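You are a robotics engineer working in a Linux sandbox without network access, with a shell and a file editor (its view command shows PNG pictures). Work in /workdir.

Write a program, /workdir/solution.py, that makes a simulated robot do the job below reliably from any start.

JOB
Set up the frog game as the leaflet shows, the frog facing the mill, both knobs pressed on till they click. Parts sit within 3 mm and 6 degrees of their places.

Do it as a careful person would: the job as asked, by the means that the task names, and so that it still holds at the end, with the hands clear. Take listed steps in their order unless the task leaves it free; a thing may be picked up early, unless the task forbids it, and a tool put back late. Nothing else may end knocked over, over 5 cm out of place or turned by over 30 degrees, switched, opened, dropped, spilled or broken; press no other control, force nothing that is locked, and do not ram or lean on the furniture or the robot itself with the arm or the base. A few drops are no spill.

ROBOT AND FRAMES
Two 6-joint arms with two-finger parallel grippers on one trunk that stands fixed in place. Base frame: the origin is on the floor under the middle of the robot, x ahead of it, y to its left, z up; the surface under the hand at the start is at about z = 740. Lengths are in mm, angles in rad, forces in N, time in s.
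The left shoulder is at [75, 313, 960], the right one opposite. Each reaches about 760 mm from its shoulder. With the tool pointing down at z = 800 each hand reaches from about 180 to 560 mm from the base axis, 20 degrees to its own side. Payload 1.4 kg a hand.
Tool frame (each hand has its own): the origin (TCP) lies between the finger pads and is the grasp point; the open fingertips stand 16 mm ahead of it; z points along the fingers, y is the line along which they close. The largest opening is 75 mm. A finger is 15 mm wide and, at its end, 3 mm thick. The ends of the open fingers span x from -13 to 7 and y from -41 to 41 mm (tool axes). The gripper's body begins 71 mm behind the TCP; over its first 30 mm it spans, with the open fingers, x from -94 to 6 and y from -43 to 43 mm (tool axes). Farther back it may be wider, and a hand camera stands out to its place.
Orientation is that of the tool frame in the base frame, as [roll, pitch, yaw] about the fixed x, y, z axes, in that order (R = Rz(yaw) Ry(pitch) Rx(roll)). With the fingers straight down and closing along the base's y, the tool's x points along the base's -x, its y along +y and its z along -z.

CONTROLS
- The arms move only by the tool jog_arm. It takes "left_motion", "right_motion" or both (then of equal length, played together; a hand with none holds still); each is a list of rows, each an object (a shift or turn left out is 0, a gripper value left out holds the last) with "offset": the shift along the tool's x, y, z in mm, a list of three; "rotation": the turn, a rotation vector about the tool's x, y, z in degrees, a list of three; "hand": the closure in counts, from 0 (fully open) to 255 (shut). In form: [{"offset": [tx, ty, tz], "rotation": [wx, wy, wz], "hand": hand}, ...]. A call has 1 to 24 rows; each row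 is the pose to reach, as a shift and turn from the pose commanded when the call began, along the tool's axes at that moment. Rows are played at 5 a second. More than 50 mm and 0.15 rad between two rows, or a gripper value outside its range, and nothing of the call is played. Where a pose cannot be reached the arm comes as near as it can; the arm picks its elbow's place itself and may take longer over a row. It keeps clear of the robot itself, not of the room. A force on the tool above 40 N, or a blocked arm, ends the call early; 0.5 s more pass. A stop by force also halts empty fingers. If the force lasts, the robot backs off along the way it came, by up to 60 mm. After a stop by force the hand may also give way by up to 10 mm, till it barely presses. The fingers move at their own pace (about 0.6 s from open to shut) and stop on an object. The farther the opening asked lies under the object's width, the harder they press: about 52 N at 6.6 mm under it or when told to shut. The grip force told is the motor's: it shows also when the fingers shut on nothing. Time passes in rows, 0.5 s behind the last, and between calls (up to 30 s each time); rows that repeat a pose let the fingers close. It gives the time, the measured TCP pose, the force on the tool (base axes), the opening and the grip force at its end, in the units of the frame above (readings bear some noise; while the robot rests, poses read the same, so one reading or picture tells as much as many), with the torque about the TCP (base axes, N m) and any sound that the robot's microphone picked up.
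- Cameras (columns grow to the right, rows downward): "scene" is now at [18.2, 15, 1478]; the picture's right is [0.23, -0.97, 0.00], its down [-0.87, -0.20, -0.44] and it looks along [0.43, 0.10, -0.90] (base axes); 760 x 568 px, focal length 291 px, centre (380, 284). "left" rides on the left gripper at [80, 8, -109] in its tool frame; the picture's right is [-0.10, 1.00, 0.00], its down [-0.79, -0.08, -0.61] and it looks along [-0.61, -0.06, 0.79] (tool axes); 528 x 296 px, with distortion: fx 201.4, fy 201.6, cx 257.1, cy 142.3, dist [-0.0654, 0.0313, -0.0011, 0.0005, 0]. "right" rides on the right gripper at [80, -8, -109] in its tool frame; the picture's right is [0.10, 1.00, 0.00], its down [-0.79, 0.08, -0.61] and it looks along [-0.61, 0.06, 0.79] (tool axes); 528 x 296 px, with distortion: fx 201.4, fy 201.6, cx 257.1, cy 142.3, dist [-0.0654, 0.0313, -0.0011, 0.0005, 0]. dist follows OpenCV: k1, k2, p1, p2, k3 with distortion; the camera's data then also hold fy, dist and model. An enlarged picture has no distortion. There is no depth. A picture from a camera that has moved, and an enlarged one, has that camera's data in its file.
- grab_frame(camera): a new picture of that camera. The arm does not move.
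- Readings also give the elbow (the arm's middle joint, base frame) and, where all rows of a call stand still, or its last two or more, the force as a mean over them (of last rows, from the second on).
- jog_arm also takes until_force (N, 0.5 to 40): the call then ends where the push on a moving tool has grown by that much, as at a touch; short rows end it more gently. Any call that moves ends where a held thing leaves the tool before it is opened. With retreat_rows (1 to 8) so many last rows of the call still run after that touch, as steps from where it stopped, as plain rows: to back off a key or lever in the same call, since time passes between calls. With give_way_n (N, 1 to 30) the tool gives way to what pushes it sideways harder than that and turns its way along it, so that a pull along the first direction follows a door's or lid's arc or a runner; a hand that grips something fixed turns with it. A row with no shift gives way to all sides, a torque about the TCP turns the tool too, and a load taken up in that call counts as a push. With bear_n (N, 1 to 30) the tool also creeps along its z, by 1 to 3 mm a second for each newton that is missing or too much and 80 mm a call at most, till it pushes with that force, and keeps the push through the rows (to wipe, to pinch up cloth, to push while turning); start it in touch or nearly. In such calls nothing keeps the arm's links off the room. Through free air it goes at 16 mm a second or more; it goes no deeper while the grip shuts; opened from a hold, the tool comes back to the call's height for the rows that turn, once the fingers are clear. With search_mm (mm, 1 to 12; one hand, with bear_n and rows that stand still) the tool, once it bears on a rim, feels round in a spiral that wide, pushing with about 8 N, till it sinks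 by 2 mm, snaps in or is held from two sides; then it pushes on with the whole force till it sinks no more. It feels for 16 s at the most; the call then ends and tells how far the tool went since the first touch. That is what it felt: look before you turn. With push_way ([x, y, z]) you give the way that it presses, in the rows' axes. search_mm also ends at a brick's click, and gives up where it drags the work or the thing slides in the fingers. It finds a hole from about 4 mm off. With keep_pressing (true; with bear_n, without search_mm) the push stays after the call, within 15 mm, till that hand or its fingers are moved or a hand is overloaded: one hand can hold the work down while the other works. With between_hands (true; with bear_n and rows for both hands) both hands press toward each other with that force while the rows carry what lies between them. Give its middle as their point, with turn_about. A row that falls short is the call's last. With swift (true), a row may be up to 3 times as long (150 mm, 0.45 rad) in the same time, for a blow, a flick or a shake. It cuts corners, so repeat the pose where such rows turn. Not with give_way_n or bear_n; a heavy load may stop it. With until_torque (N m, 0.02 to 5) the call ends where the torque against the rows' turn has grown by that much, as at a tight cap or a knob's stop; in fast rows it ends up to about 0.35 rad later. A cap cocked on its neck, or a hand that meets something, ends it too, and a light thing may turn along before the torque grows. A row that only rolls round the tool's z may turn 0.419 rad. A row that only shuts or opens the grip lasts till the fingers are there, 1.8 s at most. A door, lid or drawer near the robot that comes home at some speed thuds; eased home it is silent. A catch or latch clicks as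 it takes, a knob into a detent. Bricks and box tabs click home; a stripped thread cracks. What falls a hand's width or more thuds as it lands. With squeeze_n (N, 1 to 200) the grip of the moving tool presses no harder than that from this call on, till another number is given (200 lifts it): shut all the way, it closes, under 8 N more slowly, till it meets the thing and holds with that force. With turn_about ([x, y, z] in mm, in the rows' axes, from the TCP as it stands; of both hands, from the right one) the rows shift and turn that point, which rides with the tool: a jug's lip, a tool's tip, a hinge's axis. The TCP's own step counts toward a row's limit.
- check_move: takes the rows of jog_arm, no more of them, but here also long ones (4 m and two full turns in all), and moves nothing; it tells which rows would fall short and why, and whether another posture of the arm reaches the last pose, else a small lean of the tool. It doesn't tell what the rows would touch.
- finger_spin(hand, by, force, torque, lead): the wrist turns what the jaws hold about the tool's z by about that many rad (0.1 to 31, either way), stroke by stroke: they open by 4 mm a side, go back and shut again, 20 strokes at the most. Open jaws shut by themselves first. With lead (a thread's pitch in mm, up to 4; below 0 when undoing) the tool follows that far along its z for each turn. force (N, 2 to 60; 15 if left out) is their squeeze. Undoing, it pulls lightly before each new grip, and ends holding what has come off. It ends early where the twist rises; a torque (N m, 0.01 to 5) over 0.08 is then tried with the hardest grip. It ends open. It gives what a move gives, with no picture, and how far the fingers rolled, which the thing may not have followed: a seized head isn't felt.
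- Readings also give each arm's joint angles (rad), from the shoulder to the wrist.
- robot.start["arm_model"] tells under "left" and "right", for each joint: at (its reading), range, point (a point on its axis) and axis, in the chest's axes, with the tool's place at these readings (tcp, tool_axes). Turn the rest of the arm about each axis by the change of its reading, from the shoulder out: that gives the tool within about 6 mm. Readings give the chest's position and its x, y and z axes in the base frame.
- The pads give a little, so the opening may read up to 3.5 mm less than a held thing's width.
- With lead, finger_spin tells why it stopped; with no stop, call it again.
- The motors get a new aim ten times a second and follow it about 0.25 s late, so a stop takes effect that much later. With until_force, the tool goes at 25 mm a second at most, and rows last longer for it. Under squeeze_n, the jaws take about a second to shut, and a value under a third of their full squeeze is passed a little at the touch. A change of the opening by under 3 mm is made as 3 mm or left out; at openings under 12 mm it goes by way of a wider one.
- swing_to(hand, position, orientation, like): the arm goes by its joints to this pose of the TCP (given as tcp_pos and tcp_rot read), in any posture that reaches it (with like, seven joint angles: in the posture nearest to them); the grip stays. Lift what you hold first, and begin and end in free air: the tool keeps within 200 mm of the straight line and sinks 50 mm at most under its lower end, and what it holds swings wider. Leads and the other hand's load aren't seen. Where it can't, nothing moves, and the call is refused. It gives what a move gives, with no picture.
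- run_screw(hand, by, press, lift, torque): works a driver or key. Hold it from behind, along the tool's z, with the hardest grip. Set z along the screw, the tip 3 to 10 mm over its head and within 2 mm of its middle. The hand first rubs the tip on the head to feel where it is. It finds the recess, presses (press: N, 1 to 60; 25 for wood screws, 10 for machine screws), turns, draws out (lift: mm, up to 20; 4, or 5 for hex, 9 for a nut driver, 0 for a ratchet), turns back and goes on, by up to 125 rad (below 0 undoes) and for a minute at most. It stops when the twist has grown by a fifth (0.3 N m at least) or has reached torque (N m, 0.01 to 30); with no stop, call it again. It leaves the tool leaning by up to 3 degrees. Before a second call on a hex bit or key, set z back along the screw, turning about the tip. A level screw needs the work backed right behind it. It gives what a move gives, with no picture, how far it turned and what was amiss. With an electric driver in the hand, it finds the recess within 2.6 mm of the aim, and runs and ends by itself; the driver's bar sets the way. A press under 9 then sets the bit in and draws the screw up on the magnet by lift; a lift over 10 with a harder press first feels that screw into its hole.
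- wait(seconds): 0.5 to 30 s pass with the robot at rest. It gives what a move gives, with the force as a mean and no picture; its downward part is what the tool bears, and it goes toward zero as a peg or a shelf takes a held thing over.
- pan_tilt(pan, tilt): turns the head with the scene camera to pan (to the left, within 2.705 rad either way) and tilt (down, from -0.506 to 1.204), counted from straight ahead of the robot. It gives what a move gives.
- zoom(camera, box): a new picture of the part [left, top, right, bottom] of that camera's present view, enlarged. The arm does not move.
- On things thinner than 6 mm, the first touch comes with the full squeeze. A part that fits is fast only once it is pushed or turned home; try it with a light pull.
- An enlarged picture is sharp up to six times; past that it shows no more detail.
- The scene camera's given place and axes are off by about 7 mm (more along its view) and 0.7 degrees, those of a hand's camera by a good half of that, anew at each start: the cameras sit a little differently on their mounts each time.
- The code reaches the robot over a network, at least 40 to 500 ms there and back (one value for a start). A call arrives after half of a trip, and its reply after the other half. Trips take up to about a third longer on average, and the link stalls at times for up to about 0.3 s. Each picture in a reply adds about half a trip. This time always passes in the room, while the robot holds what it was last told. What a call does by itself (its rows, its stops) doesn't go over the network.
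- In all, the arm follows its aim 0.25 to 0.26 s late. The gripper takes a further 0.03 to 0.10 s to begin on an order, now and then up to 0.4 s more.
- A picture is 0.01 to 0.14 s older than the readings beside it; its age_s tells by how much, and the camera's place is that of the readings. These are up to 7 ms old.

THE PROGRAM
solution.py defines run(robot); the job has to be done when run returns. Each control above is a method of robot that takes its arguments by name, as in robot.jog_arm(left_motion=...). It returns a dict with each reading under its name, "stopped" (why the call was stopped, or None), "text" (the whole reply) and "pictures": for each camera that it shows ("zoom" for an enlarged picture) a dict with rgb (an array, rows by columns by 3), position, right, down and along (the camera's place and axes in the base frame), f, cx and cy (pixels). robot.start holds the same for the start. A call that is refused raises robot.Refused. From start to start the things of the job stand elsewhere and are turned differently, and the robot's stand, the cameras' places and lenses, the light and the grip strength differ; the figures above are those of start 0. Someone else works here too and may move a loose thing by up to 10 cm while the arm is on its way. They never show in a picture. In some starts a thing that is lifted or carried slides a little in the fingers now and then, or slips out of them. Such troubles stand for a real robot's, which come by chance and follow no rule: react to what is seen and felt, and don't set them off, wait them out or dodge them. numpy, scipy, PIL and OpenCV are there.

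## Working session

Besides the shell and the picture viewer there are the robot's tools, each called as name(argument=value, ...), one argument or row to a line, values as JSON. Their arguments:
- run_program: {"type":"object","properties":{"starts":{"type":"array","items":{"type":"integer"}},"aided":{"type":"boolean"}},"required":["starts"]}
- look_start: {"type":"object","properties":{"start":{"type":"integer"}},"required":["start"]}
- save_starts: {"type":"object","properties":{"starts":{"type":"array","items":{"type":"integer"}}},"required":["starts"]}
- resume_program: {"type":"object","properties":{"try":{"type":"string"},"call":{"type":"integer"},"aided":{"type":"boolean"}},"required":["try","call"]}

Start 0 reads:
time: 0.0
left_tcp_pos: [234.9, 493.7, 966.7]
left_tcp_rot: [3.135, 0.0, -3.135]
left_wrist_force: [0.5, 0.5, 0.3]
left_ft_torque: [-0.02, 0.03, -0.02]
left_grip_width: 75.1
left_grasp_force: 0.1
left_joint angles: [-0.723, 0.075, 0.0, 1.801, 1.262, 1.576, -0.716]
left_elbow: [89.8, 325.9, 1223.0]
right_tcp_pos: [283.6, -429.6, 1012.5]
right_tcp_rot: [-3.131, 0.002, 3.135]
right_wrist_force: [0.7, -0.3, 0.0]
right_ft_torque: [-0.02, 0.01, 0.04]
right_grip_width: 75.1
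right_grasp_force: 0.0
right_joint angles: [-0.447, 0.096, 0.0, 1.593, 1.445, 1.578, -0.442]
right_elbow: [101.1, -320.0, 1223.0]
chest position: [-0.0, -0.1, 960.1]
chest axes: [[1.0, 0.0, 0.0], [0.0, 1.0, 0.0], [0.0, 0.0, 1.0]]
head pan, tilt: [0.23, 1.112]
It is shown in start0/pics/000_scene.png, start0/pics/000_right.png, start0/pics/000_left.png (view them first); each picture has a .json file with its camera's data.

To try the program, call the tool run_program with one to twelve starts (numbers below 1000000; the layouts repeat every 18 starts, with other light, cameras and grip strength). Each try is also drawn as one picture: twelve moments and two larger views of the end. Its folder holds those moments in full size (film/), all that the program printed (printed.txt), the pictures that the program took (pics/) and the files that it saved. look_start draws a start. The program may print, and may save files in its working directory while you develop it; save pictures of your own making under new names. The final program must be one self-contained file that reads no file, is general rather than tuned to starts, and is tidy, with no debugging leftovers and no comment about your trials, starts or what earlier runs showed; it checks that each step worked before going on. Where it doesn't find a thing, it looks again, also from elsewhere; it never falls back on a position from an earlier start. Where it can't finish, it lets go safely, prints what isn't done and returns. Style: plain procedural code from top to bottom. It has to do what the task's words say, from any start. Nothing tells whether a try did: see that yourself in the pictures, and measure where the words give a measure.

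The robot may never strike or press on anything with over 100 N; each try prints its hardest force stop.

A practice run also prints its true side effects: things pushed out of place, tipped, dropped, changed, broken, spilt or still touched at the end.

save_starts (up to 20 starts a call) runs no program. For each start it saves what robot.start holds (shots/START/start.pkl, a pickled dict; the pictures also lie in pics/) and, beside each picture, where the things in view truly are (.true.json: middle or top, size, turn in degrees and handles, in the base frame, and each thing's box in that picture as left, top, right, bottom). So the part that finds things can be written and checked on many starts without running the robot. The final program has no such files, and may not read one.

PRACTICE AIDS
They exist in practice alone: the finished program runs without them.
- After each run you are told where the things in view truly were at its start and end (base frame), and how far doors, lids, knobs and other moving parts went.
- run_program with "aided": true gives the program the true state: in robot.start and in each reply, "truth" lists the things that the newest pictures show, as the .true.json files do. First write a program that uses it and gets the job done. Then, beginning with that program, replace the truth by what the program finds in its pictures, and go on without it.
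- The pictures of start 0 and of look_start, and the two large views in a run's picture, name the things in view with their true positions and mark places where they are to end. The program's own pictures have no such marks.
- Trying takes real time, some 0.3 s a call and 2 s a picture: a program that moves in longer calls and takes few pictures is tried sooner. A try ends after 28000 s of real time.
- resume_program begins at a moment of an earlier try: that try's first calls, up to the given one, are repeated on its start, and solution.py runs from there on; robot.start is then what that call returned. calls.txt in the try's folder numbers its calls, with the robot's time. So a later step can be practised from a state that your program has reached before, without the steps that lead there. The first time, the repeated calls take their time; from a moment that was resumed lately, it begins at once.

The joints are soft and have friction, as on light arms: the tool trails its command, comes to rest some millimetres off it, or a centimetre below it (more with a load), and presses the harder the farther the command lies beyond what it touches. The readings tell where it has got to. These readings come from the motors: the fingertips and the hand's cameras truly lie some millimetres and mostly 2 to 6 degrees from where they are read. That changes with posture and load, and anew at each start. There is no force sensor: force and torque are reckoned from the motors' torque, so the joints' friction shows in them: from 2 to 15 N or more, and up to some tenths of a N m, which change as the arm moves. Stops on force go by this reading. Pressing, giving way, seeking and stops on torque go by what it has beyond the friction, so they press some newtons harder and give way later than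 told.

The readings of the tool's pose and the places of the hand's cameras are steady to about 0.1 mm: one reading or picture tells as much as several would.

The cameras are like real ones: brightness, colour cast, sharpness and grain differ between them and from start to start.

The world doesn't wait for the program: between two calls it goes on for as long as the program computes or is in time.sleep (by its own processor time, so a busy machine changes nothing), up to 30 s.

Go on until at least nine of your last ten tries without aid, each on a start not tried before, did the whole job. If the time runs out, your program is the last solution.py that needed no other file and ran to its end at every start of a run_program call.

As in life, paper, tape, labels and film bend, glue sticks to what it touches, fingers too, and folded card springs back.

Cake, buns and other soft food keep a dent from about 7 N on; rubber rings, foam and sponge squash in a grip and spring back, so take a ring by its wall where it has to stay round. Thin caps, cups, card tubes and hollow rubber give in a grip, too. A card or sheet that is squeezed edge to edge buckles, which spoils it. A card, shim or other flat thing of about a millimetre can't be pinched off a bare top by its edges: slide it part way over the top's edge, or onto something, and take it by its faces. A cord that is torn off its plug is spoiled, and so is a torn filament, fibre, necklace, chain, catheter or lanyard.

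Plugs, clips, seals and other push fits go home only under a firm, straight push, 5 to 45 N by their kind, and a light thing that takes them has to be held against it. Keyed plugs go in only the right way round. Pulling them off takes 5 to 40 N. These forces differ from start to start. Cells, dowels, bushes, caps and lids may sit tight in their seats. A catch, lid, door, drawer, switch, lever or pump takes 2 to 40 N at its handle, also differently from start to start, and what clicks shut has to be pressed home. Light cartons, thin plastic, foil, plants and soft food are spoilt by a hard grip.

```bash
cd /workdir; ls -laR . | head -60; cat start0/pics/*.json; nproc; free -g; python3 -c "import cv2, scipy, numpy; print(cv2.__version__, scipy.__version__, numpy.__version__)"
```

```text
.:
total 16
drwxr-xr-x  4 agent agent 4096 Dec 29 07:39 .
drwxr-xr-x 22 root  root  4096 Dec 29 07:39 ..
drwxr-xr-x  2 agent agent 4096 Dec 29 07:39 pics
drwxr-xr-x  3 agent agent 4096 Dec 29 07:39 start0

./pics:
total 8
drwxr-xr-x 2 agent agent 4096 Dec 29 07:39 .
drwxr-xr-x 4 agent agent 4096 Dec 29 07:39 ..

./start0:
total 12
drwxr-xr-x 3 agent agent 4096 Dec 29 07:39 .
drwxr-xr-x 4 agent agent 4096 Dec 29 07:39 ..
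drwxr-xr-x 2 agent agent 4096 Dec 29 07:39 pics

./start0/pics:
total 1188
drwxr-xr-x 2 agent agent   4096 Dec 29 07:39 .
drwxr-xr-x 3 agent agent   4096 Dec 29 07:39 ..
-rw-r--r-- 1 agent agent    274 Jan  1  1970 000_left.json
-rw-r--r-- 1 agent agent 216188 Jan  1  1970 000_left.png
-rw-r--r-- 1 agent agent    277 Jan  1  1970 000_right.json
-rw-r--r-- 1 agent agent 256928 Jan  1  1970 000_right.png
-rw-r--r-- 1 agent agent    191 Jan  1  1970 000_scene.json
-rw-r--r-- 1 agent agent 719001 Jan  1  1970 000_scene.png
{"position": [154.9, 500.1, 1075.8], "right": [0.0898, 0.996, 0.0078], "down": [0.7889, -0.0758, 0.6098], "along": [0.608, -0.0486, -0.7925], "f": 201.4, "cx": 257.1, "cy": 142.3, "fy": 201.6, "dist": [-0.0654, 0.0313, -0.0011, 0.0005, 0], "model": "radial", "age_s": 0.038}{"position": [203.7, -435.4, 1122.3], "right": [-0.0921, 0.9957, -0.0092], "down": [0.7867, 0.0785, 0.6124], "along": [0.6105, 0.0492, -0.7905], "f": 201.4, "cx": 257.1, "cy": 142.3, "fy": 201.6, "dist": [-0.0654, 0.0313, -0.0011, 0.0005, 0], "model": "radial", "age_s": 0.043}{"position": [18.2, 15.0, 1478.0], "right": [0.2282, -0.9736, 0.0], "down": [-0.873, -0.2046, -0.4427], "along": [0.431, 0.101, -0.8967], "f": 290.8, "cx": 380.0, "cy": 284.0, "age_s": 0.025}2
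               total        used        free      shared  buff/cache   available
Mem:               3           0           3           0           0           3
Swap:              0           0           0
4.12.0 1.16.1 2.3.5
```

View /workdir/start0/pics/000_scene.png

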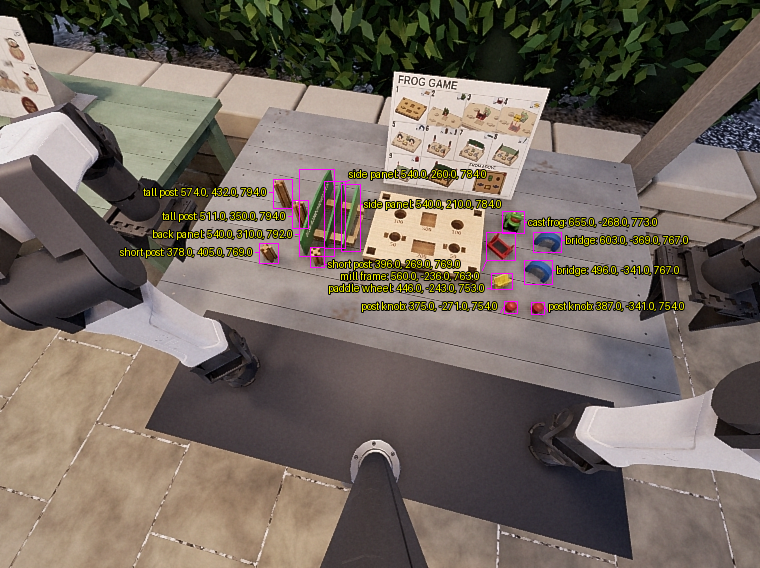

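View /workdir/start0/pics/000_right.png

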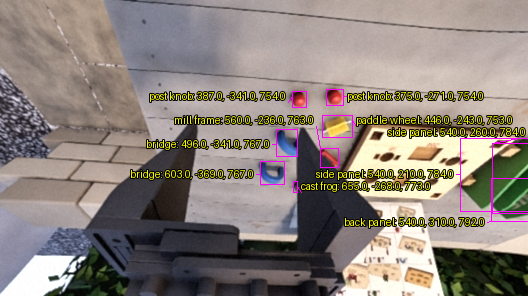

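View /workdir/start0/pics/000_left.png

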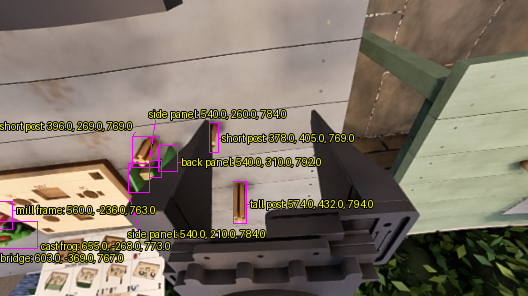

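save_starts(
  starts=[0,1,2,3,4,5,6,7,8,9,10,11,12,13,14,15,16,17],
)

```text
shots/0: start.pkl, pics/000_scene.true.json, pics/000_right.true.json, pics/000_left.true.json
shots/1: start.pkl, pics/000_scene.true.json, pics/000_right.true.json, pics/000_left.true.json
shots/2: start.pkl, pics/000_scene.true.json, pics/000_right.true.json, pics/000_left.true.json
shots/3: start.pkl, pics/000_scene.true.json, pics/000_right.true.json, pics/000_left.true.json
shots/4: start.pkl, pics/000_scene.true.json, pics/000_right.true.json, pics/000_left.true.json
shots/5: start.pkl, pics/000_scene.true.json, pics/000_right.true.json, pics/000_left.true.json
shots/6: start.pkl, pics/000_scene.true.json, pics/000_right.true.json, pics/000_left.true.json
shots/7: start.pkl, pics/000_scene.true.json, pics/000_right.true.json, pics/000_left.true.json
shots/8: start.pkl, pics/000_scene.true.json, pics/000_right.true.json, pics/000_left.true.json
shots/9: start.pkl, pics/000_scene.true.json, pics/000_right.true.json, pics/000_left.true.json
shots/10: start.pkl, pics/000_scene.true.json, pics/000_right.true.json, pics/000_left.true.json
shots/11: start.pkl, pics/000_scene.true.json, pics/000_right.true.json, pics/000_left.true.json
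shots/12: start.pkl, pics/000_scene.true.json, pics/000_right.true.json, pics/000_left.true.json
shots/13: start.pkl, pics/000_scene.true.json, pics/000_right.true.json, pics/000_left.true.json
shots/14: start.pkl, pics/000_scene.true.json, pics/000_right.true.json, pics/000_left.true.json
shots/15: start.pkl, pics/000_scene.true.json, pics/000_right.true.json, pics/000_left.true.json
shots/16: start.pkl, pics/000_scene.true.json, pics/000_right.true.json, pics/000_left.true.json
shots/17: start.pkl, pics/000_scene.true.json, pics/000_right.true.json, pics/000_left.true.json
```

look_start(
  start=1,
)

```text
time: 0.0
left_tcp_pos: [239.7, 484.4, 994.4]
left_tcp_rot: [3.133, -0.002, -3.135]
left_wrist_force: [-0.2, 0.0, 0.3]
left_ft_torque: [0.04, -0.01, -0.02]
left_grip_width: 74.9
left_grasp_force: 0.1
left_joint angles: [-0.686, 0.066, 0.0, 1.702, 1.37, 1.578, -0.681]
left_elbow: [88.9, 324.0, 1222.9]
right_tcp_pos: [279.8, -438.7, 966.5]
right_tcp_rot: [-3.133, -0.002, 3.138]
right_wrist_force: [0.2, -1.1, -0.4]
right_ft_torque: [0.01, 0.0, 0.0]
right_grip_width: 74.9
right_grasp_force: 0.0
right_joint angles: [-0.48, 0.098, 0.0, 1.777, 1.265, 1.58, -0.476]
right_elbow: [100.9, -321.0, 1223.0]
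chest position: [-0.1, 0.1, 960.0]
chest axes: [[1.0, 0.0, 0.0], [0.0, 1.0, 0.0], [0.0, 0.0, 1.0]]
head pan, tilt: [0.0, 0.986]
pictures: runs/002_start1/pics/000_scene.png, runs/002_start1/pics/000_right.png, runs/002_start1/pics/000_left.png
```

```bash
cd /workdir; ls -R shots/0 runs; python3 -c "
import json
d=json.load(open('shots/0/pics/000_scene.true.json'))
print(type(d))
for t in (d if isinstance(d,list) else d.items()): print(t)
"
python3 -c "
import pickle
d=pickle.load(open('shots/0/start.pkl','rb'))
for k,v in d.items():
    if k=='pictures': print(k,{c:{kk:(vv if kk!='rgb' else vv.shape) for kk,vv in p.items()} for c,p in v.items()})
    else: print(k,':',v)
"
```

```text
runs:
002_start1

runs/002_start1:
pics

runs/002_start1/pics:
000_left.json
000_left.png
000_right.json
000_right.png
000_scene.json
000_scene.png

shots/0:
pics
start.pkl

shots/0/pics:
000_left.json
000_left.png
000_left.true.json
000_right.json
000_right.png
000_right.true.json
000_scene.json
000_scene.png
000_scene.true.json
<class 'dict'>
('time_s', 0.0)
('things', [{'name': 'tall post', 'centre': [511.0, 350.0, 794.0], 'size': [24.0, 24.0, 109.0], 'yaw': -93.0, 'tilt': 0, 'foot_top_z': [740.0, 849.0], 'box': [292, 200, 308, 228]}, {'name': 'short post', 'centre': [396.0, 269.0, 769.0], 'size': [24.0, 24.0, 58.0], 'yaw': -63.0, 'tilt': 0, 'foot_top_z': [740.0, 798.0], 'box': [310, 247, 324, 267]}, {'name': 'tall post', 'centre': [574.0, 432.0, 794.0], 'size': [24.0, 24.0, 109.0], 'yaw': -84.0, 'tilt': 0, 'foot_top_z': [740.0, 849.0], 'box': [273, 179, 292, 208]}, {'name': 'short post', 'centre': [378.0, 405.0, 769.0], 'size': [24.0, 24.0, 58.0], 'yaw': -110.0, 'tilt': 0, 'foot_top_z': [740.0, 798.0], 'box': [259, 243, 278, 263]}, {'name': 'back panel', 'centre': [540.0, 310.0, 792.0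], 'size': [270.0, 6.0, 94.0], 'yaw': 0.0, 'tilt': 0, 'foot_top_z': [745.0, 839.0], 'box': [299, 169, 334, 256]}, {'name': 'side panel', 'centre': [540.0, 260.0, 784.0], 'size': [190.0, 6.0, 78.0], 'yaw': 0.0, 'tilt': 0, 'foot_top_z': [745.0, 823.0], 'box': [324, 181, 345, 248]}, {'name': 'side panel', 'centre': [540.0, 210.0, 784.0], 'size': [190.0, 6.0, 78.0], 'yaw': 0.0, 'tilt': 0, 'foot_top_z': [745.0, 823.0], 'box': [341, 184, 360, 251]}, {'name': 'cast frog', 'centre': [655.0, -268.0, 773.0], 'size': [46.0, 62.0, 67.0], 'yaw': -99.0, 'tilt': 0, 'foot_top_z': [740.0, 807.0], 'box': [502, 211, 524, 233]}, {'name': 'mill frame', 'centre': [560.0, -236.0, 763.0], 'size': [64.0, 44.0, 46.0], 'yaw': -128.0, 'tilt': 0, 'foot_top_z': [740.0, 786.0], 'box': [486, 232, 515, 260]}, {'name': 'paddle wheel', 'centre': [446.0, -243.0, 753.0], 'size': [66.0, 27.0, 27.0], 'yaw': -56.0, 'tilt': 0, 'foot_top_z': [740.0, 767.0], 'box': [491, 273, 512, 289]}, {'name': 'bridge', 'centre': [603.0, -369.0, 767.0], 'size': [64.0, 18.0, 54.0], 'yaw': -104.0, 'tilt': 0, 'foot_top_z': [740.0, 794.0], 'box': [533, 232, 561, 252]}, {'name': 'bridge', 'centre': [496.0, -341.0, 767.0], 'size': [64.0, 18.0, 54.0], 'yaw': -119.0, 'tilt': 0, 'foot_top_z': [740.0, 794.0], 'box': [524, 260, 552, 284]}, {'name': 'post knob', 'centre': [375.0, -271.0, 754.0], 'size': [27.0, 27.0, 29.0], 'yaw': -117.0, 'tilt': 0, 'foot_top_z': [740.0, 769.0], 'box': [504, 301, 517, 313]}, {'name': 'post knob', 'centre': [387.0, -341.0, 754.0], 'size': [27.0, 27.0, 29.0], 'yaw': -69.0, 'tilt': 0, 'foot_top_z': [740.0, 769.0], 'box': [531, 302, 544, 314]}])
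stopped : None
text : time: 0.0
left_tcp_pos: [234.9, 493.7, 966.7]
left_tcp_rot: [3.135, 0.0, -3.135]
left_wrist_force: [0.5, 0.5, 0.3]
left_ft_torque: [-0.02, 0.03, -0.02]
left_grip_width: 75.1
left_grasp_force: 0.1
left_joint angles: [-0.723, 0.075, 0.0, 1.801, 1.262, 1.576, -0.716]
left_elbow: [89.8, 325.9, 1223.0]
right_tcp_pos: [283.6, -429.6, 1012.5]
right_tcp_rot: [-3.131, 0.002, 3.135]
right_wrist_force: [0.7, -0.3, 0.0]
right_ft_torque: [-0.02, 0.01, 0.04]
right_grip_width: 75.1
right_grasp_force: 0.0
right_joint angles: [-0.447, 0.096, 0.0, 1.593, 1.445, 1.578, -0.442]
right_elbow: [101.1, -320.0, 1223.0]
chest position: [-0.0, -0.1, 960.1]
chest axes: [[1.0, 0.0, 0.0], [0.0, 1.0, 0.0], [0.0, 0.0, 1.0]]
head pan, tilt: [0.23, 1.112]
time : 0.0
left_tcp_pos : [234.9, 493.7, 966.7]
left_tcp_rot : [3.135, 0.0, -3.135]
left_wrist_force : [0.5, 0.5, 0.3]
left_ft_torque : [-0.02, 0.03, -0.02]
left_grip_width : 75.1
left_grasp_force : 0.1
left_joint angles : [-0.723, 0.075, 0.0, 1.801, 1.262, 1.576, -0.716]
left_elbow : [89.8, 325.9, 1223.0]
right_tcp_pos : [283.6, -429.6, 1012.5]
right_tcp_rot : [-3.131, 0.002, 3.135]
right_wrist_force : [0.7, -0.3, 0.0]
right_ft_torque : [-0.02, 0.01, 0.04]
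right_grip_width : 75.1
right_grasp_force : 0.0
right_joint angles : [-0.447, 0.096, 0.0, 1.593, 1.445, 1.578, -0.442]
right_elbow : [101.1, -320.0, 1223.0]
chest position : [-0.0, -0.1, 960.1]
chest axes : [[1.0, 0.0, 0.0], [0.0, 1.0, 0.0], [0.0, 0.0, 1.0]]
head pan, tilt : [0.23, 1.112]
pictures {'scene': {'position': array([  18.2,   15. , 1478. ]), 'right': array([ 0.2282, -0.9736,  0.    ]), 'down': array([-0.873 , -0.2046, -0.4427]), 'along': array([ 0.431 ,  0.101 , -0.8967]), 'f': 290.8, 'cx': 380.0, 'cy': 284.0, 'age_s': 0.025, 'rgb': (568, 760, 3)}, 'right': {'position': array([ 203.7, -435.4, 1122.3]), 'right': array([-0.0921,  0.9957, -0.0092]), 'down': array([0.7867, 0.0785, 0.6124]), 'along': array([ 0.6105,  0.0492, -0.7905]), 'f': 201.4, 'cx': 257.1, 'cy': 142.3, 'fy': 201.6, 'dist': array([-0.0654,  0.0313, -0.0011,  0.0005,  0.    ]), 'model': 'radial', 'age_s': 0.043, 'rgb': (296, 528, 3)}, 'left': {'position': array([ 154.9,  500.1, 1075.8]), 'right': array([0.0898, 0.996 , 0.0078]), 'down': array([ 0.7889, -0.0758,  0.6098]), 'along': array([ 0.608 , -0.0486, -0.7925]), 'f': 201.4, 'cx': 257.1, 'cy': 142.3, 'fy': 201.6, 'dist': array([-0.0654,  0.0313, -0.0011,  0.0005,  0.    ]), 'model': 'radial', 'age_s': 0.038, 'rgb': (296, 528, 3)}}
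arm_model : {'left': {'at': [-0.72187, 0.07487, 0.0, 1.80083, 1.26187, 1.57656, -0.71506], 'range': [[-2.58309, 3.01942], [-1.53589, 2.05949], [0.0, 0.0], [0.03491, 3.05433], [-1.53589, 1.53589], [0.03491, 3.10669], [-2.05949, 2.05949]], 'point': [[60.0, 300.0, -40.9], [75.0, 313.2, 0.0], [75.0, 313.2, 0.0], [89.8, 326.2, 263.3], [278.8, 492.6, 247.0], [308.6, 518.9, 173.1], [278.9, 493.0, 137.7]], 'axis': [[0.0, 0.0, -1.0], [-0.6608, 0.7506, 0.0], [0.0, 0.0, 0.0], [-0.6608, 0.7506, 0.0], [-0.6608, 0.7506, 0.0], [0.7506, 0.6608, 0.0041], [0.0007, -0.007, 1.0]], 'slides': [False, False, False, False, False, False, False], 'tcp': [234.9, 493.7, 6.7], 'tool_axes': [[-1.0, -0.0069, 0.0007], [-0.0068, 1.0, 0.0071], [-0.0007, 0.007, -1.0]]}, 'right': {'at': [-0.44698, 0.09669, 0.0, 1.59401, 1.44443, 1.57848, -0.4407], 'range': [[-2.58309, 3.01942], [-1.53589, 2.05949], [0.0, 0.0], [0.03491, 3.05433], [-1.53589, 1.53589], [0.03491, 3.10669], [-2.05949, 2.05949]], 'point': [[60.0, -300.0, -40.9], [78.0, -308.6, 0.0], [78.0, -308.6, 0.0], [101.0, -319.6, 262.8], [326.9, -427.9, 293.0], [362.9, -445.2, 219.3], [327.4, -428.5, 183.7]], 'axis': [[0.0, 0.0, 1.0], [0.4323, 0.9017, 0.0], [0.0, 0.0, 0.0], [0.4323, 0.9017, 0.0], [0.4323, 0.9017, 0.0], [-0.9017, 0.4323, -0.0064], [0.0025, -0.0097, -1.0]], 'slides': [False, False, False, False, False, False, False], 'tcp': [283.7, -429.5, 52.6], 'tool_axes': [[-1.0, 0.0063, -0.0025], [0.0063, 0.9999, -0.0097], [0.0025, -0.0097, -1.0]]}}
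```

View /workdir/runs/002_start1/pics/000_scene.png

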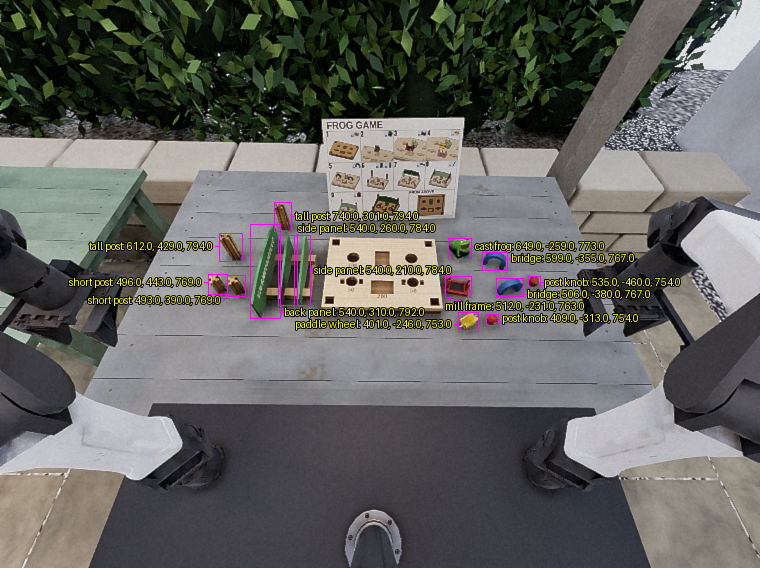

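```bash
cd /workdir; cat > solution.py <<'EOF'
def run(robot):
    import numpy as np
    for box in ([315,110,470,225],[320,130,395,186],[390,130,465,186],[320,165,395,221],[390,165,465,221],[315,228,450,325],[200,195,330,325],[435,230,555,335]):
        r = robot.zoom(camera="scene", box=box)
        print(r["text"])
        p = r["pictures"]["zoom"]
        print({k:(v if k!='rgb' else v.shape) for k,v in p.items()})
    print(robot.start.get("truth"))
    print([a for a in dir(robot) if not a.startswith('__')])
EOF
python3 - <<'EOF'
import json
for s in range(18):
    d=json.load(open(f'/workdir/shots/{s}/pics/000_scene.true.json'))
    print(s, [k for k in d], ' | '.join(f"{t['name'][:6]} {t['centre'][0]:.0f},{t['centre'][1]:.0f},{t['yaw']:.0f}" for t in d['things']))
EOF
```

```text
0 ['time_s', 'things'] tall p 511,350,-93 | short  396,269,-63 | tall p 574,432,-84 | short  378,405,-110 | back p 540,310,0 | side p 540,260,0 | side p 540,210,0 | cast f 655,-268,-99 | mill f 560,-236,-128 | paddle 446,-243,-56 | bridge 603,-369,-104 | bridge 496,-341,-119 | post k 375,-271,-117 | post k 387,-341,-69
1 ['time_s', 'things'] tall p 740,301,-92 | short  493,390,-63 | tall p 612,429,-84 | short  496,443,-58 | back p 540,310,0 | side p 540,260,0 | side p 540,210,0 | cast f 649,-259,-64 | mill f 512,-231,-101 | paddle 401,-246,-55 | bridge 599,-355,-110 | bridge 506,-380,-76 | post k 409,-313,-106 | post k 535,-460,-73
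2 ['time_s', 'things'] short  436,345,-125 | tall p 625,345,-61 | short  350,361,-65 | back p 540,310,0 | side p 540,260,0 | side p 540,210,0 | cast f 635,-230,-109 | mill f 541,-276,-83 | paddle 333,-255,-66 | bridge 620,-313,-88 | bridge 533,-422,-120 | post k 459,-219,-103 | post k 426,-451,-72 | game b 550,-15,-90
3 ['time_s', 'things'] tall p 766,260,-87 | short  494,357,-112 | tall p 565,352,-70 | short  306,268,-114 | back p 540,310,0 | side p 540,260,0 | side p 540,210,0 | cast f 636,-280,-99 | mill f 503,-255,-129 | paddle 326,-151,-58 | bridge 613,-382,-116 | bridge 516,-346,-117 | post k 398,-359,-114 | post k 310,-398,-98
4 ['time_s', 'things'] tall p 774,344,-83 | short  376,341,-102 | tall p 566,438,-58 | short  516,399,-56 | back p 540,310,0 | side p 540,260,0 | side p 540,210,0 | cast f 626,-287,-48 | mill f 491,-252,-70 | paddle 363,-272,-94 | bridge 702,-397,-115 | bridge 515,-339,-61 | post k 522,-413,-107 | post k 321,-390,-63
5 ['time_s', 'things'] tall p 681,415,-108 | short  497,376,-115 | tall p 678,361,-113 | short  330,342,-121 | back p 540,310,0 | side p 540,260,0 | side p 540,210,0 | cast f 673,-249,-85 | mill f 562,-241,-83 | paddle 453,-271,-57 | bridge 597,-348,-103 | bridge 503,-427,-116 | post k 460,-348,-98 | post k 332,-378,-57
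6 ['time_s', 'things'] tall p 550,440,-119 | short  542,391,-110 | tall p 483,351,-60 | short  482,413,-84 | back p 540,310,0 | side p 540,260,0 | side p 540,210,0 | cast f 697,-275,-82 | mill f 495,-282,-118 | paddle 330,-224,-105 | bridge 689,-408,-83 | bridge 499,-398,-79 | post k 573,-324,-109 | post k 311,-369,-50
7 ['time_s', 'things'] tall p 575,448,-112 | short  362,332,-85 | tall p 542,367,-107 | short  418,430,-94 | back p 540,310,0 | side p 540,260,0 | side p 540,210,0 | cast f 613,-287,-73 | mill f 478,-280,-95 | paddle 361,-227,-69 | bridge 736,-356,-111 | bridge 580,-399,-98 | post k 411,-304,-63 | post k 488,-353,-81
8 ['time_s', 'things'] tall p 727,298,-62 | short  451,344,-74 | tall p 662,369,-57 | short  325,377,-53 | back p 540,310,0 | side p 540,260,0 | side p 540,210,0 | cast f 670,-276,-103 | mill f 580,-290,-113 | paddle 412,-228,-88 | bridge 673,-400,-90 | bridge 587,-377,-58 | post k 512,-301,-99 | post k 440,-460,-91
9 ['time_s', 'things'] tall p 608,370,-116 | short  461,368,-102 | tall p 637,435,-95 | short  320,318,-101 | back p 540,310,0 | side p 540,260,0 | side p 540,210,0 | cast f 660,-245,-98 | mill f 550,-234,-85 | paddle 346,-187,-62 | bridge 698,-344,-134 | bridge 543,-373,-57 | post k 341,-335,-100 | post k 468,-415,-119
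10 ['time_s', 'things'] tall p 729,373,-58 | short  372,348,-120 | tall p 629,411,-54 | short  473,447,-118 | back p 540,310,0 | side p 540,260,0 | side p 540,210,0 | cast f 687,-242,-82 | mill f 523,-235,-118 | paddle 386,-239,-97 | bridge 620,-383,-59 | bridge 517,-360,-117 | post k 425,-316,-89 | post k 357,-408,-123
11 ['time_s', 'things'] tall p 700,276,-66 | short  432,348,-73 | tall p 643,344,-89 | short  443,452,-107 | back p 540,310,0 | side p 540,260,0 | side p 540,210,0 | cast f 633,-252,-64 | mill f 509,-269,-126 | paddle 390,-158,-76 | bridge 750,-291,-128 | bridge 575,-422,-102 | post k 314,-262,-96 | post k 516,-405,-77 | game b 550,-15,-90
12 ['time_s', 'things'] tall p 628,446,-104 | short  420,349,-116 | tall p 564,380,-89 | short  349,270,-53 | back p 540,310,0 | side p 540,260,0 | side p 540,210,0 | cast f 765,-166,-108 | mill f 629,-290,-105 | paddle 428,-250,-78 | bridge 737,-260,-118 | bridge 508,-284,-120 | post k 474,-363,-67 | post k 326,-284,-101
13 ['time_s', 'things'] tall p 589,450,-92 | short  557,374,-61 | tall p 632,362,-98 | short  398,408,-52 | back p 540,310,0 | side p 540,260,0 | side p 540,210,0 | cast f 641,-268,-58 | mill f 489,-271,-87 | paddle 347,-155,-69 | bridge 748,-389,-116 | bridge 546,-249,-91 | post k 420,-256,-76 | post k 302,-306,-84 | game b 550,-15,-90
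14 ['time_s', 'things'] tall p 675,417,-80 | short  370,346,-104 | tall p 610,369,-97 | short  548,392,-84 | back p 540,310,0 | side p 540,260,0 | side p 540,210,0 | cast f 632,-288,-53 | mill f 489,-239,-69 | paddle 344,-182,-79 | bridge 655,-413,-101 | bridge 510,-411,-82 | post k 380,-375,-60 | post k 332,-407,-90
15 ['time_s', 'things'] tall p 615,419,-97 | short  416,347,-107 | tall p 685,266,-57 | short  492,365,-63 | back p 540,310,0 | side p 540,260,0 | side p 540,210,0 | cast f 639,-288,-83 | mill f 521,-255,-125 | paddle 363,-261,-52 | bridge 633,-381,-89 | bridge 544,-369,-55 | post k 362,-369,-84 | post k 427,-350,-79
16 ['time_s', 'things'] tall p 636,432,-94 | short  360,370,-112 | tall p 537,401,-77 | short  503,462,-108 | back p 540,310,0 | side p 540,260,0 | side p 540,210,0 | cast f 630,-250,-68 | mill f 508,-248,-112 | paddle 417,-262,-75 | bridge 763,-292,-90 | bridge 544,-360,-73 | post k 364,-369,-96 | post k 546,-441,-109
17 ['time_s', 'things'] tall p 651,402,-84 | short  605,397,-85 | tall p 692,358,-107 | short  293,379,-107 | back p 540,310,0 | side p 540,260,0 | side p 540,210,0 | cast f 626,-283,-53 | mill f 520,-286,-89 | paddle 379,-278,-75 | bridge 642,-371,-123 | bridge 558,-402,-81 | post k 435,-349,-114 | post k 504,-377,-64
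```

run_program(
  starts=[1],
  aided=true,
)

```text
start 1: the program ran to its end; ended at 1 s after 8 calls; force stops 0; side effects: none; picture: runs/003_start1/film.png
truly, at the start (base frame, mm): tall post middle [740.0, 301.0, 794.0], turned -92.0 degrees; short post middle [493.0, 390.0, 769.0], turned -63.0 degrees; tall post middle [612.0, 429.0, 794.0], turned -84.0 degrees; short post middle [496.0, 443.0, 769.0], turned -58.0 degrees; back panel middle [540.0, 310.0, 792.0], turned 0.0 degrees; side panel middle [540.0, 260.0, 784.0], turned 0.0 degrees; side panel middle [540.0, 210.0, 784.0], turned 0.0 degrees; cast frog middle [649.0, -259.0, 773.0], turned -64.0 degrees; mill frame middle [512.0, -231.0, 763.0], turned -101.0 degrees; paddle wheel middle [401.0, -246.0, 753.0], turned -55.0 degrees; bridge middle [599.0, -355.0, 767.0], turned -110.0 degrees; bridge middle [506.0, -380.0, 767.0], turned -76.0 degrees; post knob middle [409.0, -313.0, 754.0], turned -106.0 degrees; post knob middle [535.0, -460.0, 754.0], turned -73.0 degrees
truly, at the end (base frame, mm): tall post middle [740.0, 301.0, 794.0], turned -92.0 degrees; short post middle [493.0, 390.0, 769.0], turned -63.0 degrees; tall post middle [612.0, 429.0, 794.0], turned -84.0 degrees; short post middle [496.0, 443.0, 769.0], turned -58.0 degrees; back panel middle [540.0, 310.0, 792.0], turned 0.0 degrees; side panel middle [540.0, 260.0, 784.0], turned 0.0 degrees; side panel middle [540.0, 210.0, 784.0], turned 0.0 degrees; cast frog middle [649.0, -259.0, 773.0], turned -64.0 degrees; mill frame middle [512.0, -231.0, 763.0], turned -101.0 degrees; paddle wheel middle [401.0, -246.0, 753.0], turned -55.0 degrees; bridge middle [599.0, -355.0, 767.0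], turned -110.0 degrees; bridge middle [506.0, -380.0, 767.0], turned -76.0 degrees; post knob middle [409.0, -313.0, 754.0], turned -106.0 degrees; post knob middle [535.0, -460.0, 754.0], turned -73.0 degrees
y([-8.338e-01,  2.000e-04, -5.521e-01]), 'along': array([ 5.521e-01, -2.000e-04, -8.338e-01]), 'f': 1340.2, 'cx': 882.5, 'cy': 388.9, 'age_s': 0.029, 'rgb': (568, 760, 3)}
5.41 times; it has an f, cx and cy of its own
{'position': array([ 2.900e+01, -1.000e-01,  1.487e+03]), 'right': array([-3.e-04, -1.e+00,  0.e+00]), 'down': array([-8.338e-01,  2.000e-04, -5.521e-01]), 'along': array([ 5.521e-01, -2.000e-04, -8.338e-01]), 'f': 1659.3, 'cx': -242.1, 'cy': 292.1, 'age_s': 0.033, 'rgb': (568, 760, 3)}
[{'name': 'tall post', 'centre': [740.0, 301.0, 794.0], 'size': [24.0, 24.0, 109.0], 'yaw': -92.0, 'tilt': 0, 'foot_top_z': [740.0, 849.0]}, {'name': 'short post', 'centre': [493.0, 390.0, 769.0], 'size': [24.0, 24.0, 58.0], 'yaw': -63.0, 'tilt': 0, 'foot_top_z': [740.0, 798.0]}, {'name': 'tall post', 'centre': [612.0, 429.0, 794.0], 'size': [24.0, 24.0, 109.0], 'yaw': -84.0, 'tilt': 0, 'foot_top_z': [740.0, 849.0]}, {'name': 'short post', 'centre': [496.0, 443.0, 769.0], 'size': [24.0, 24.0, 58.0], 'yaw': -58.0, 'tilt': 0, 'foot_top_z': [740.0, 798.0]}, {'name': 'back panel', 'centre': [540.0, 310.0, 792.0], 'size': [270.0, 6.0, 94.0], 'yaw': 0.0, 'tilt': 0, 'foot_top_z': [745.0, 839.0]}, {'name': 'side panel', 'centre': [540.0, 260.0, 784.0], 'size': [190.0, 6.0, 78.0], 'yaw': 0.0, 'tilt': 0, 'foot_top_z': [745.0, 823.0]}, {'name': 'side panel', 'centre': [540.0, 210.0, 784.0], 'size': [190.0, 6.0, 78.0], 'yaw': 0.0, 'tilt': 0, 'foot_top_z': [745.0, 823.0]}, {'name': 'cast frog', 'centre': [649.0, -259.0, 773.0], 'size': [46.0, 62.0, 67.0], 'yaw': -64.0, 'tilt': 0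, 'foot_top_z': [740.0, 807.0]}, {'name': 'mill frame', 'centre': [512.0, -231.0, 763.0], 'size': [64.0, 44.0, 46.0], 'yaw': -101.0, 'tilt': 0, 'foot_top_z': [740.0, 786.0]}, {'name': 'paddle wheel', 'centre': [401.0, -246.0, 753.0], 'size': [66.0, 27.0, 27.0], 'yaw': -55.0, 'tilt': 0, 'foot_top_z': [740.0, 767.0]}, {'name': 'bridge', 'centre': [599.0, -355.0, 767.0], 'size': [64.0, 18.0, 54.0], 'yaw': -110.0, 'tilt': 0, 'foot_top_z': [740.0, 794.0]}, {'name': 'bridge', 'centre': [506.0, -380.0, 767.0], 'size': [64.0, 18.0, 54.0], 'yaw': -76.0, 'tilt': 0, 'foot_top_z': [740.0, 794.0]}, {'name': 'post knob', 'centre': [409.0, -313.0, 754.0], 'size': [27.0, 27.0, 29.0], 'yaw': -106.0, 'tilt': 0, 'foot_top_z': [740.0, 769.0]}, {'name': 'post knob', 'centre': [535.0, -460.0, 754.0], 'size': [27.0, 27.0, 29.0], 'yaw': -73.0, 'tilt': 0, 'foot_top_z': [740.0, 769.0]}]
['Refused', '_answer', '_n', 'start']
```

```bash
cd /workdir; ls runs/003_start1 runs/003_start1/*/; cat runs/003_start1/calls.txt; head -c 1500 runs/003_start1/printed.txt; python3 -c "
import json
d=json.load(open('shots/2/pics/000_scene.true.json'))
print(d['things'][-1])
import glob
for f in sorted(glob.glob('shots/*/pics/*.true.json')):
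    for t in json.load(open(f))['things']:
        if t['name'] not in ('tall post','short post','back panel','side panel','cast frog','mill frame','paddle wheel','bridge','post knob'): print(f,t)
"
```

```text
runs/003_start1:
calls.txt
film
film.png
pics
printed.txt
solution.py

runs/003_start1/film/:
00_0s.png
01_0s.png
02_0s.png
03_0s.png
04_0s.png
05_0s.png
06_1s.png
07_1s.png
08_1s.png
09_1s.png
10_1s.png
11_1s.png

runs/003_start1/pics/:
000_left.json
000_left.png
000_right.json
000_right.png
000_scene.json
000_scene.png
001_zoom.json
001_zoom.png
002_zoom.json
002_zoom.png
003_zoom.json
003_zoom.png
004_zoom.json
004_zoom.png
005_zoom.json
005_zoom.png
006_zoom.json
006_zoom.png
007_zoom.json
007_zoom.png
008_zoom.json
008_zoom.png
1 0.1 s zoom
2 0.3 s zoom
3 0.4 s zoom
4 0.6 s zoom
5 0.8 s zoom
6 0.9 s zoom
7 1.1 s zoom
8 1.3 s zoom
4.90 times; it has an f, cx and cy of its own
{'position': array([ 2.900e+01, -1.000e-01,  1.487e+03]), 'right': array([-3.e-04, -1.e+00,  0.e+00]), 'down': array([-8.338e-01,  2.000e-04, -5.521e-01]), 'along': array([ 5.521e-01, -2.000e-04, -8.338e-01]), 'f': 1504.0, 'cx': 318.7, 'cy': 855.2, 'age_s': 0.03, 'rgb': (568, 760, 3)}
10.13 times; it has an f, cx and cy of its own
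{'position': array([ 2.900e+01, -1.000e-01,  1.487e+03]), 'right': array([-3.e-04, -1.e+00,  0.e+00]), 'down': array([-8.338e-01,  2.000e-04, -5.521e-01]), 'along': array([ 5.521e-01, -2.000e-04, -8.338e-01]), 'f': 3108.2, 'cx': 608.0, 'cy': 1560.8, 'age_s': 0.034, 'rgb': (568, 760, 3)}
10.13 times; it has an f, cx and cy of its own
{'position': array([ 2.900e+01, -1.000e-01,  1.487e+03]), 'right': array([-3.e-04, -1.e+00,  0.e+00]), 'down': array([-8.338e-01,  2.000e-04, -5.521e-01]), 'along': array([ 5.521e-01, -2.000e-04, -8.338e-01]), 'f': 3108.2, 'cx': -101.3, 'cy': 1560.8, 'age_s': 0.038, 'rgb': (568, 760, 3)}
10.13 times; it has an f, cx and cy of its own
{'position': array([ 2.900e+01, -1.000e-01,  1.487e+03]), 'right': array([-3.e-04, -1.e+00,  0.e+00]), 'down': array([-8.338e-01,  2.000e-04, -5.521e-01]), 'along': array([ 5.521e-01, -2.000e-04, -8.338e-01]), 'f': 3108.2, 'cx': 608.0, 'cy': 1206.1, 'age_s': 0.041, 'rgb': (568, 760, 3)}
10.13 times; it has an f, cx and cy of its own
{'position': array([ 2.900e+01, -1.000e-01,  1.487e+03]), 'right': array([-3.e-04, -1.e+00,  0.e+00]), 'down': arra{'name': 'game board', 'centre': [550.0, -15.0, 757.0], 'size': [324.0, 244.0, 34.0], 'yaw': -90.0, 'tilt': 0, 'foot_top_z': [740.0, 774.0], 'box': [312, 223, 433, 305]}
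shots/11/pics/000_left.true.json {'name': 'game board', 'centre': [550.0, -15.0, 757.0], 'size': [324.0, 244.0, 34.0], 'yaw': -90.0, 'tilt': 0, 'foot_top_z': [740.0, 774.0], 'box': [30, 103, 236, 216]}
shots/11/pics/000_right.true.json {'name': 'game board', 'centre': [550.0, -15.0, 757.0], 'size': [324.0, 244.0, 34.0], 'yaw': -90.0, 'tilt': 0, 'foot_top_z': [740.0, 774.0], 'box': [346, 141, 499, 221]}
shots/11/pics/000_scene.true.json {'name': 'game board', 'centre': [550.0, -15.0, 757.0], 'size': [324.0, 244.0, 34.0], 'yaw': -90.0, 'tilt': 0, 'foot_top_z': [740.0, 774.0], 'box': [327, 215, 479, 318]}
shots/13/pics/000_left.true.json {'name': 'game board', 'centre': [550.0, -15.0, 757.0], 'size': [324.0, 244.0, 34.0], 'yaw': -90.0, 'tilt': 0, 'foot_top_z': [740.0, 774.0], 'box': [-31, 157, 128, 232]}
shots/13/pics/000_right.true.json {'name': 'game board', 'centre': [550.0, -15.0, 757.0], 'size': [324.0, 244.0, 34.0], 'yaw': -90.0, 'tilt': 0, 'foot_top_z': [740.0, 774.0], 'box': [180, 125, 344, 214]}
shots/13/pics/000_scene.true.json {'name': 'game board', 'centre': [550.0, -15.0, 757.0], 'size': [324.0, 244.0, 34.0], 'yaw': -90.0, 'tilt': 0, 'foot_top_z': [740.0, 774.0], 'box': [339, 237, 482, 330]}
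shots/2/pics/000_left.true.json {'name': 'game board', 'centre': [550.0, -15.0, 757.0], 'size': [324.0, 244.0, 34.0], 'yaw': -90.0, 'tilt': 0, 'foot_top_z': [740.0, 774.0], 'box': [33, 101, 229, 206]}
shots/2/pics/000_right.true.json {'name': 'game board', 'centre': [550.0, -15.0, 757.0], 'size': [324.0, 244.0, 34.0], 'yaw': -90.0, 'tilt': 0, 'foot_top_z': [740.0, 774.0], 'box': [349, 135, 524, 219]}
shots/2/pics/000_scene.true.json {'name': 'game board', 'centre': [550.0, -15.0, 757.0], 'size': [324.0, 244.0, 34.0], 'yaw': -90.0, 'tilt': 0, 'foot_top_z': [740.0, 774.0], 'box': [312, 223, 433, 305]}
```

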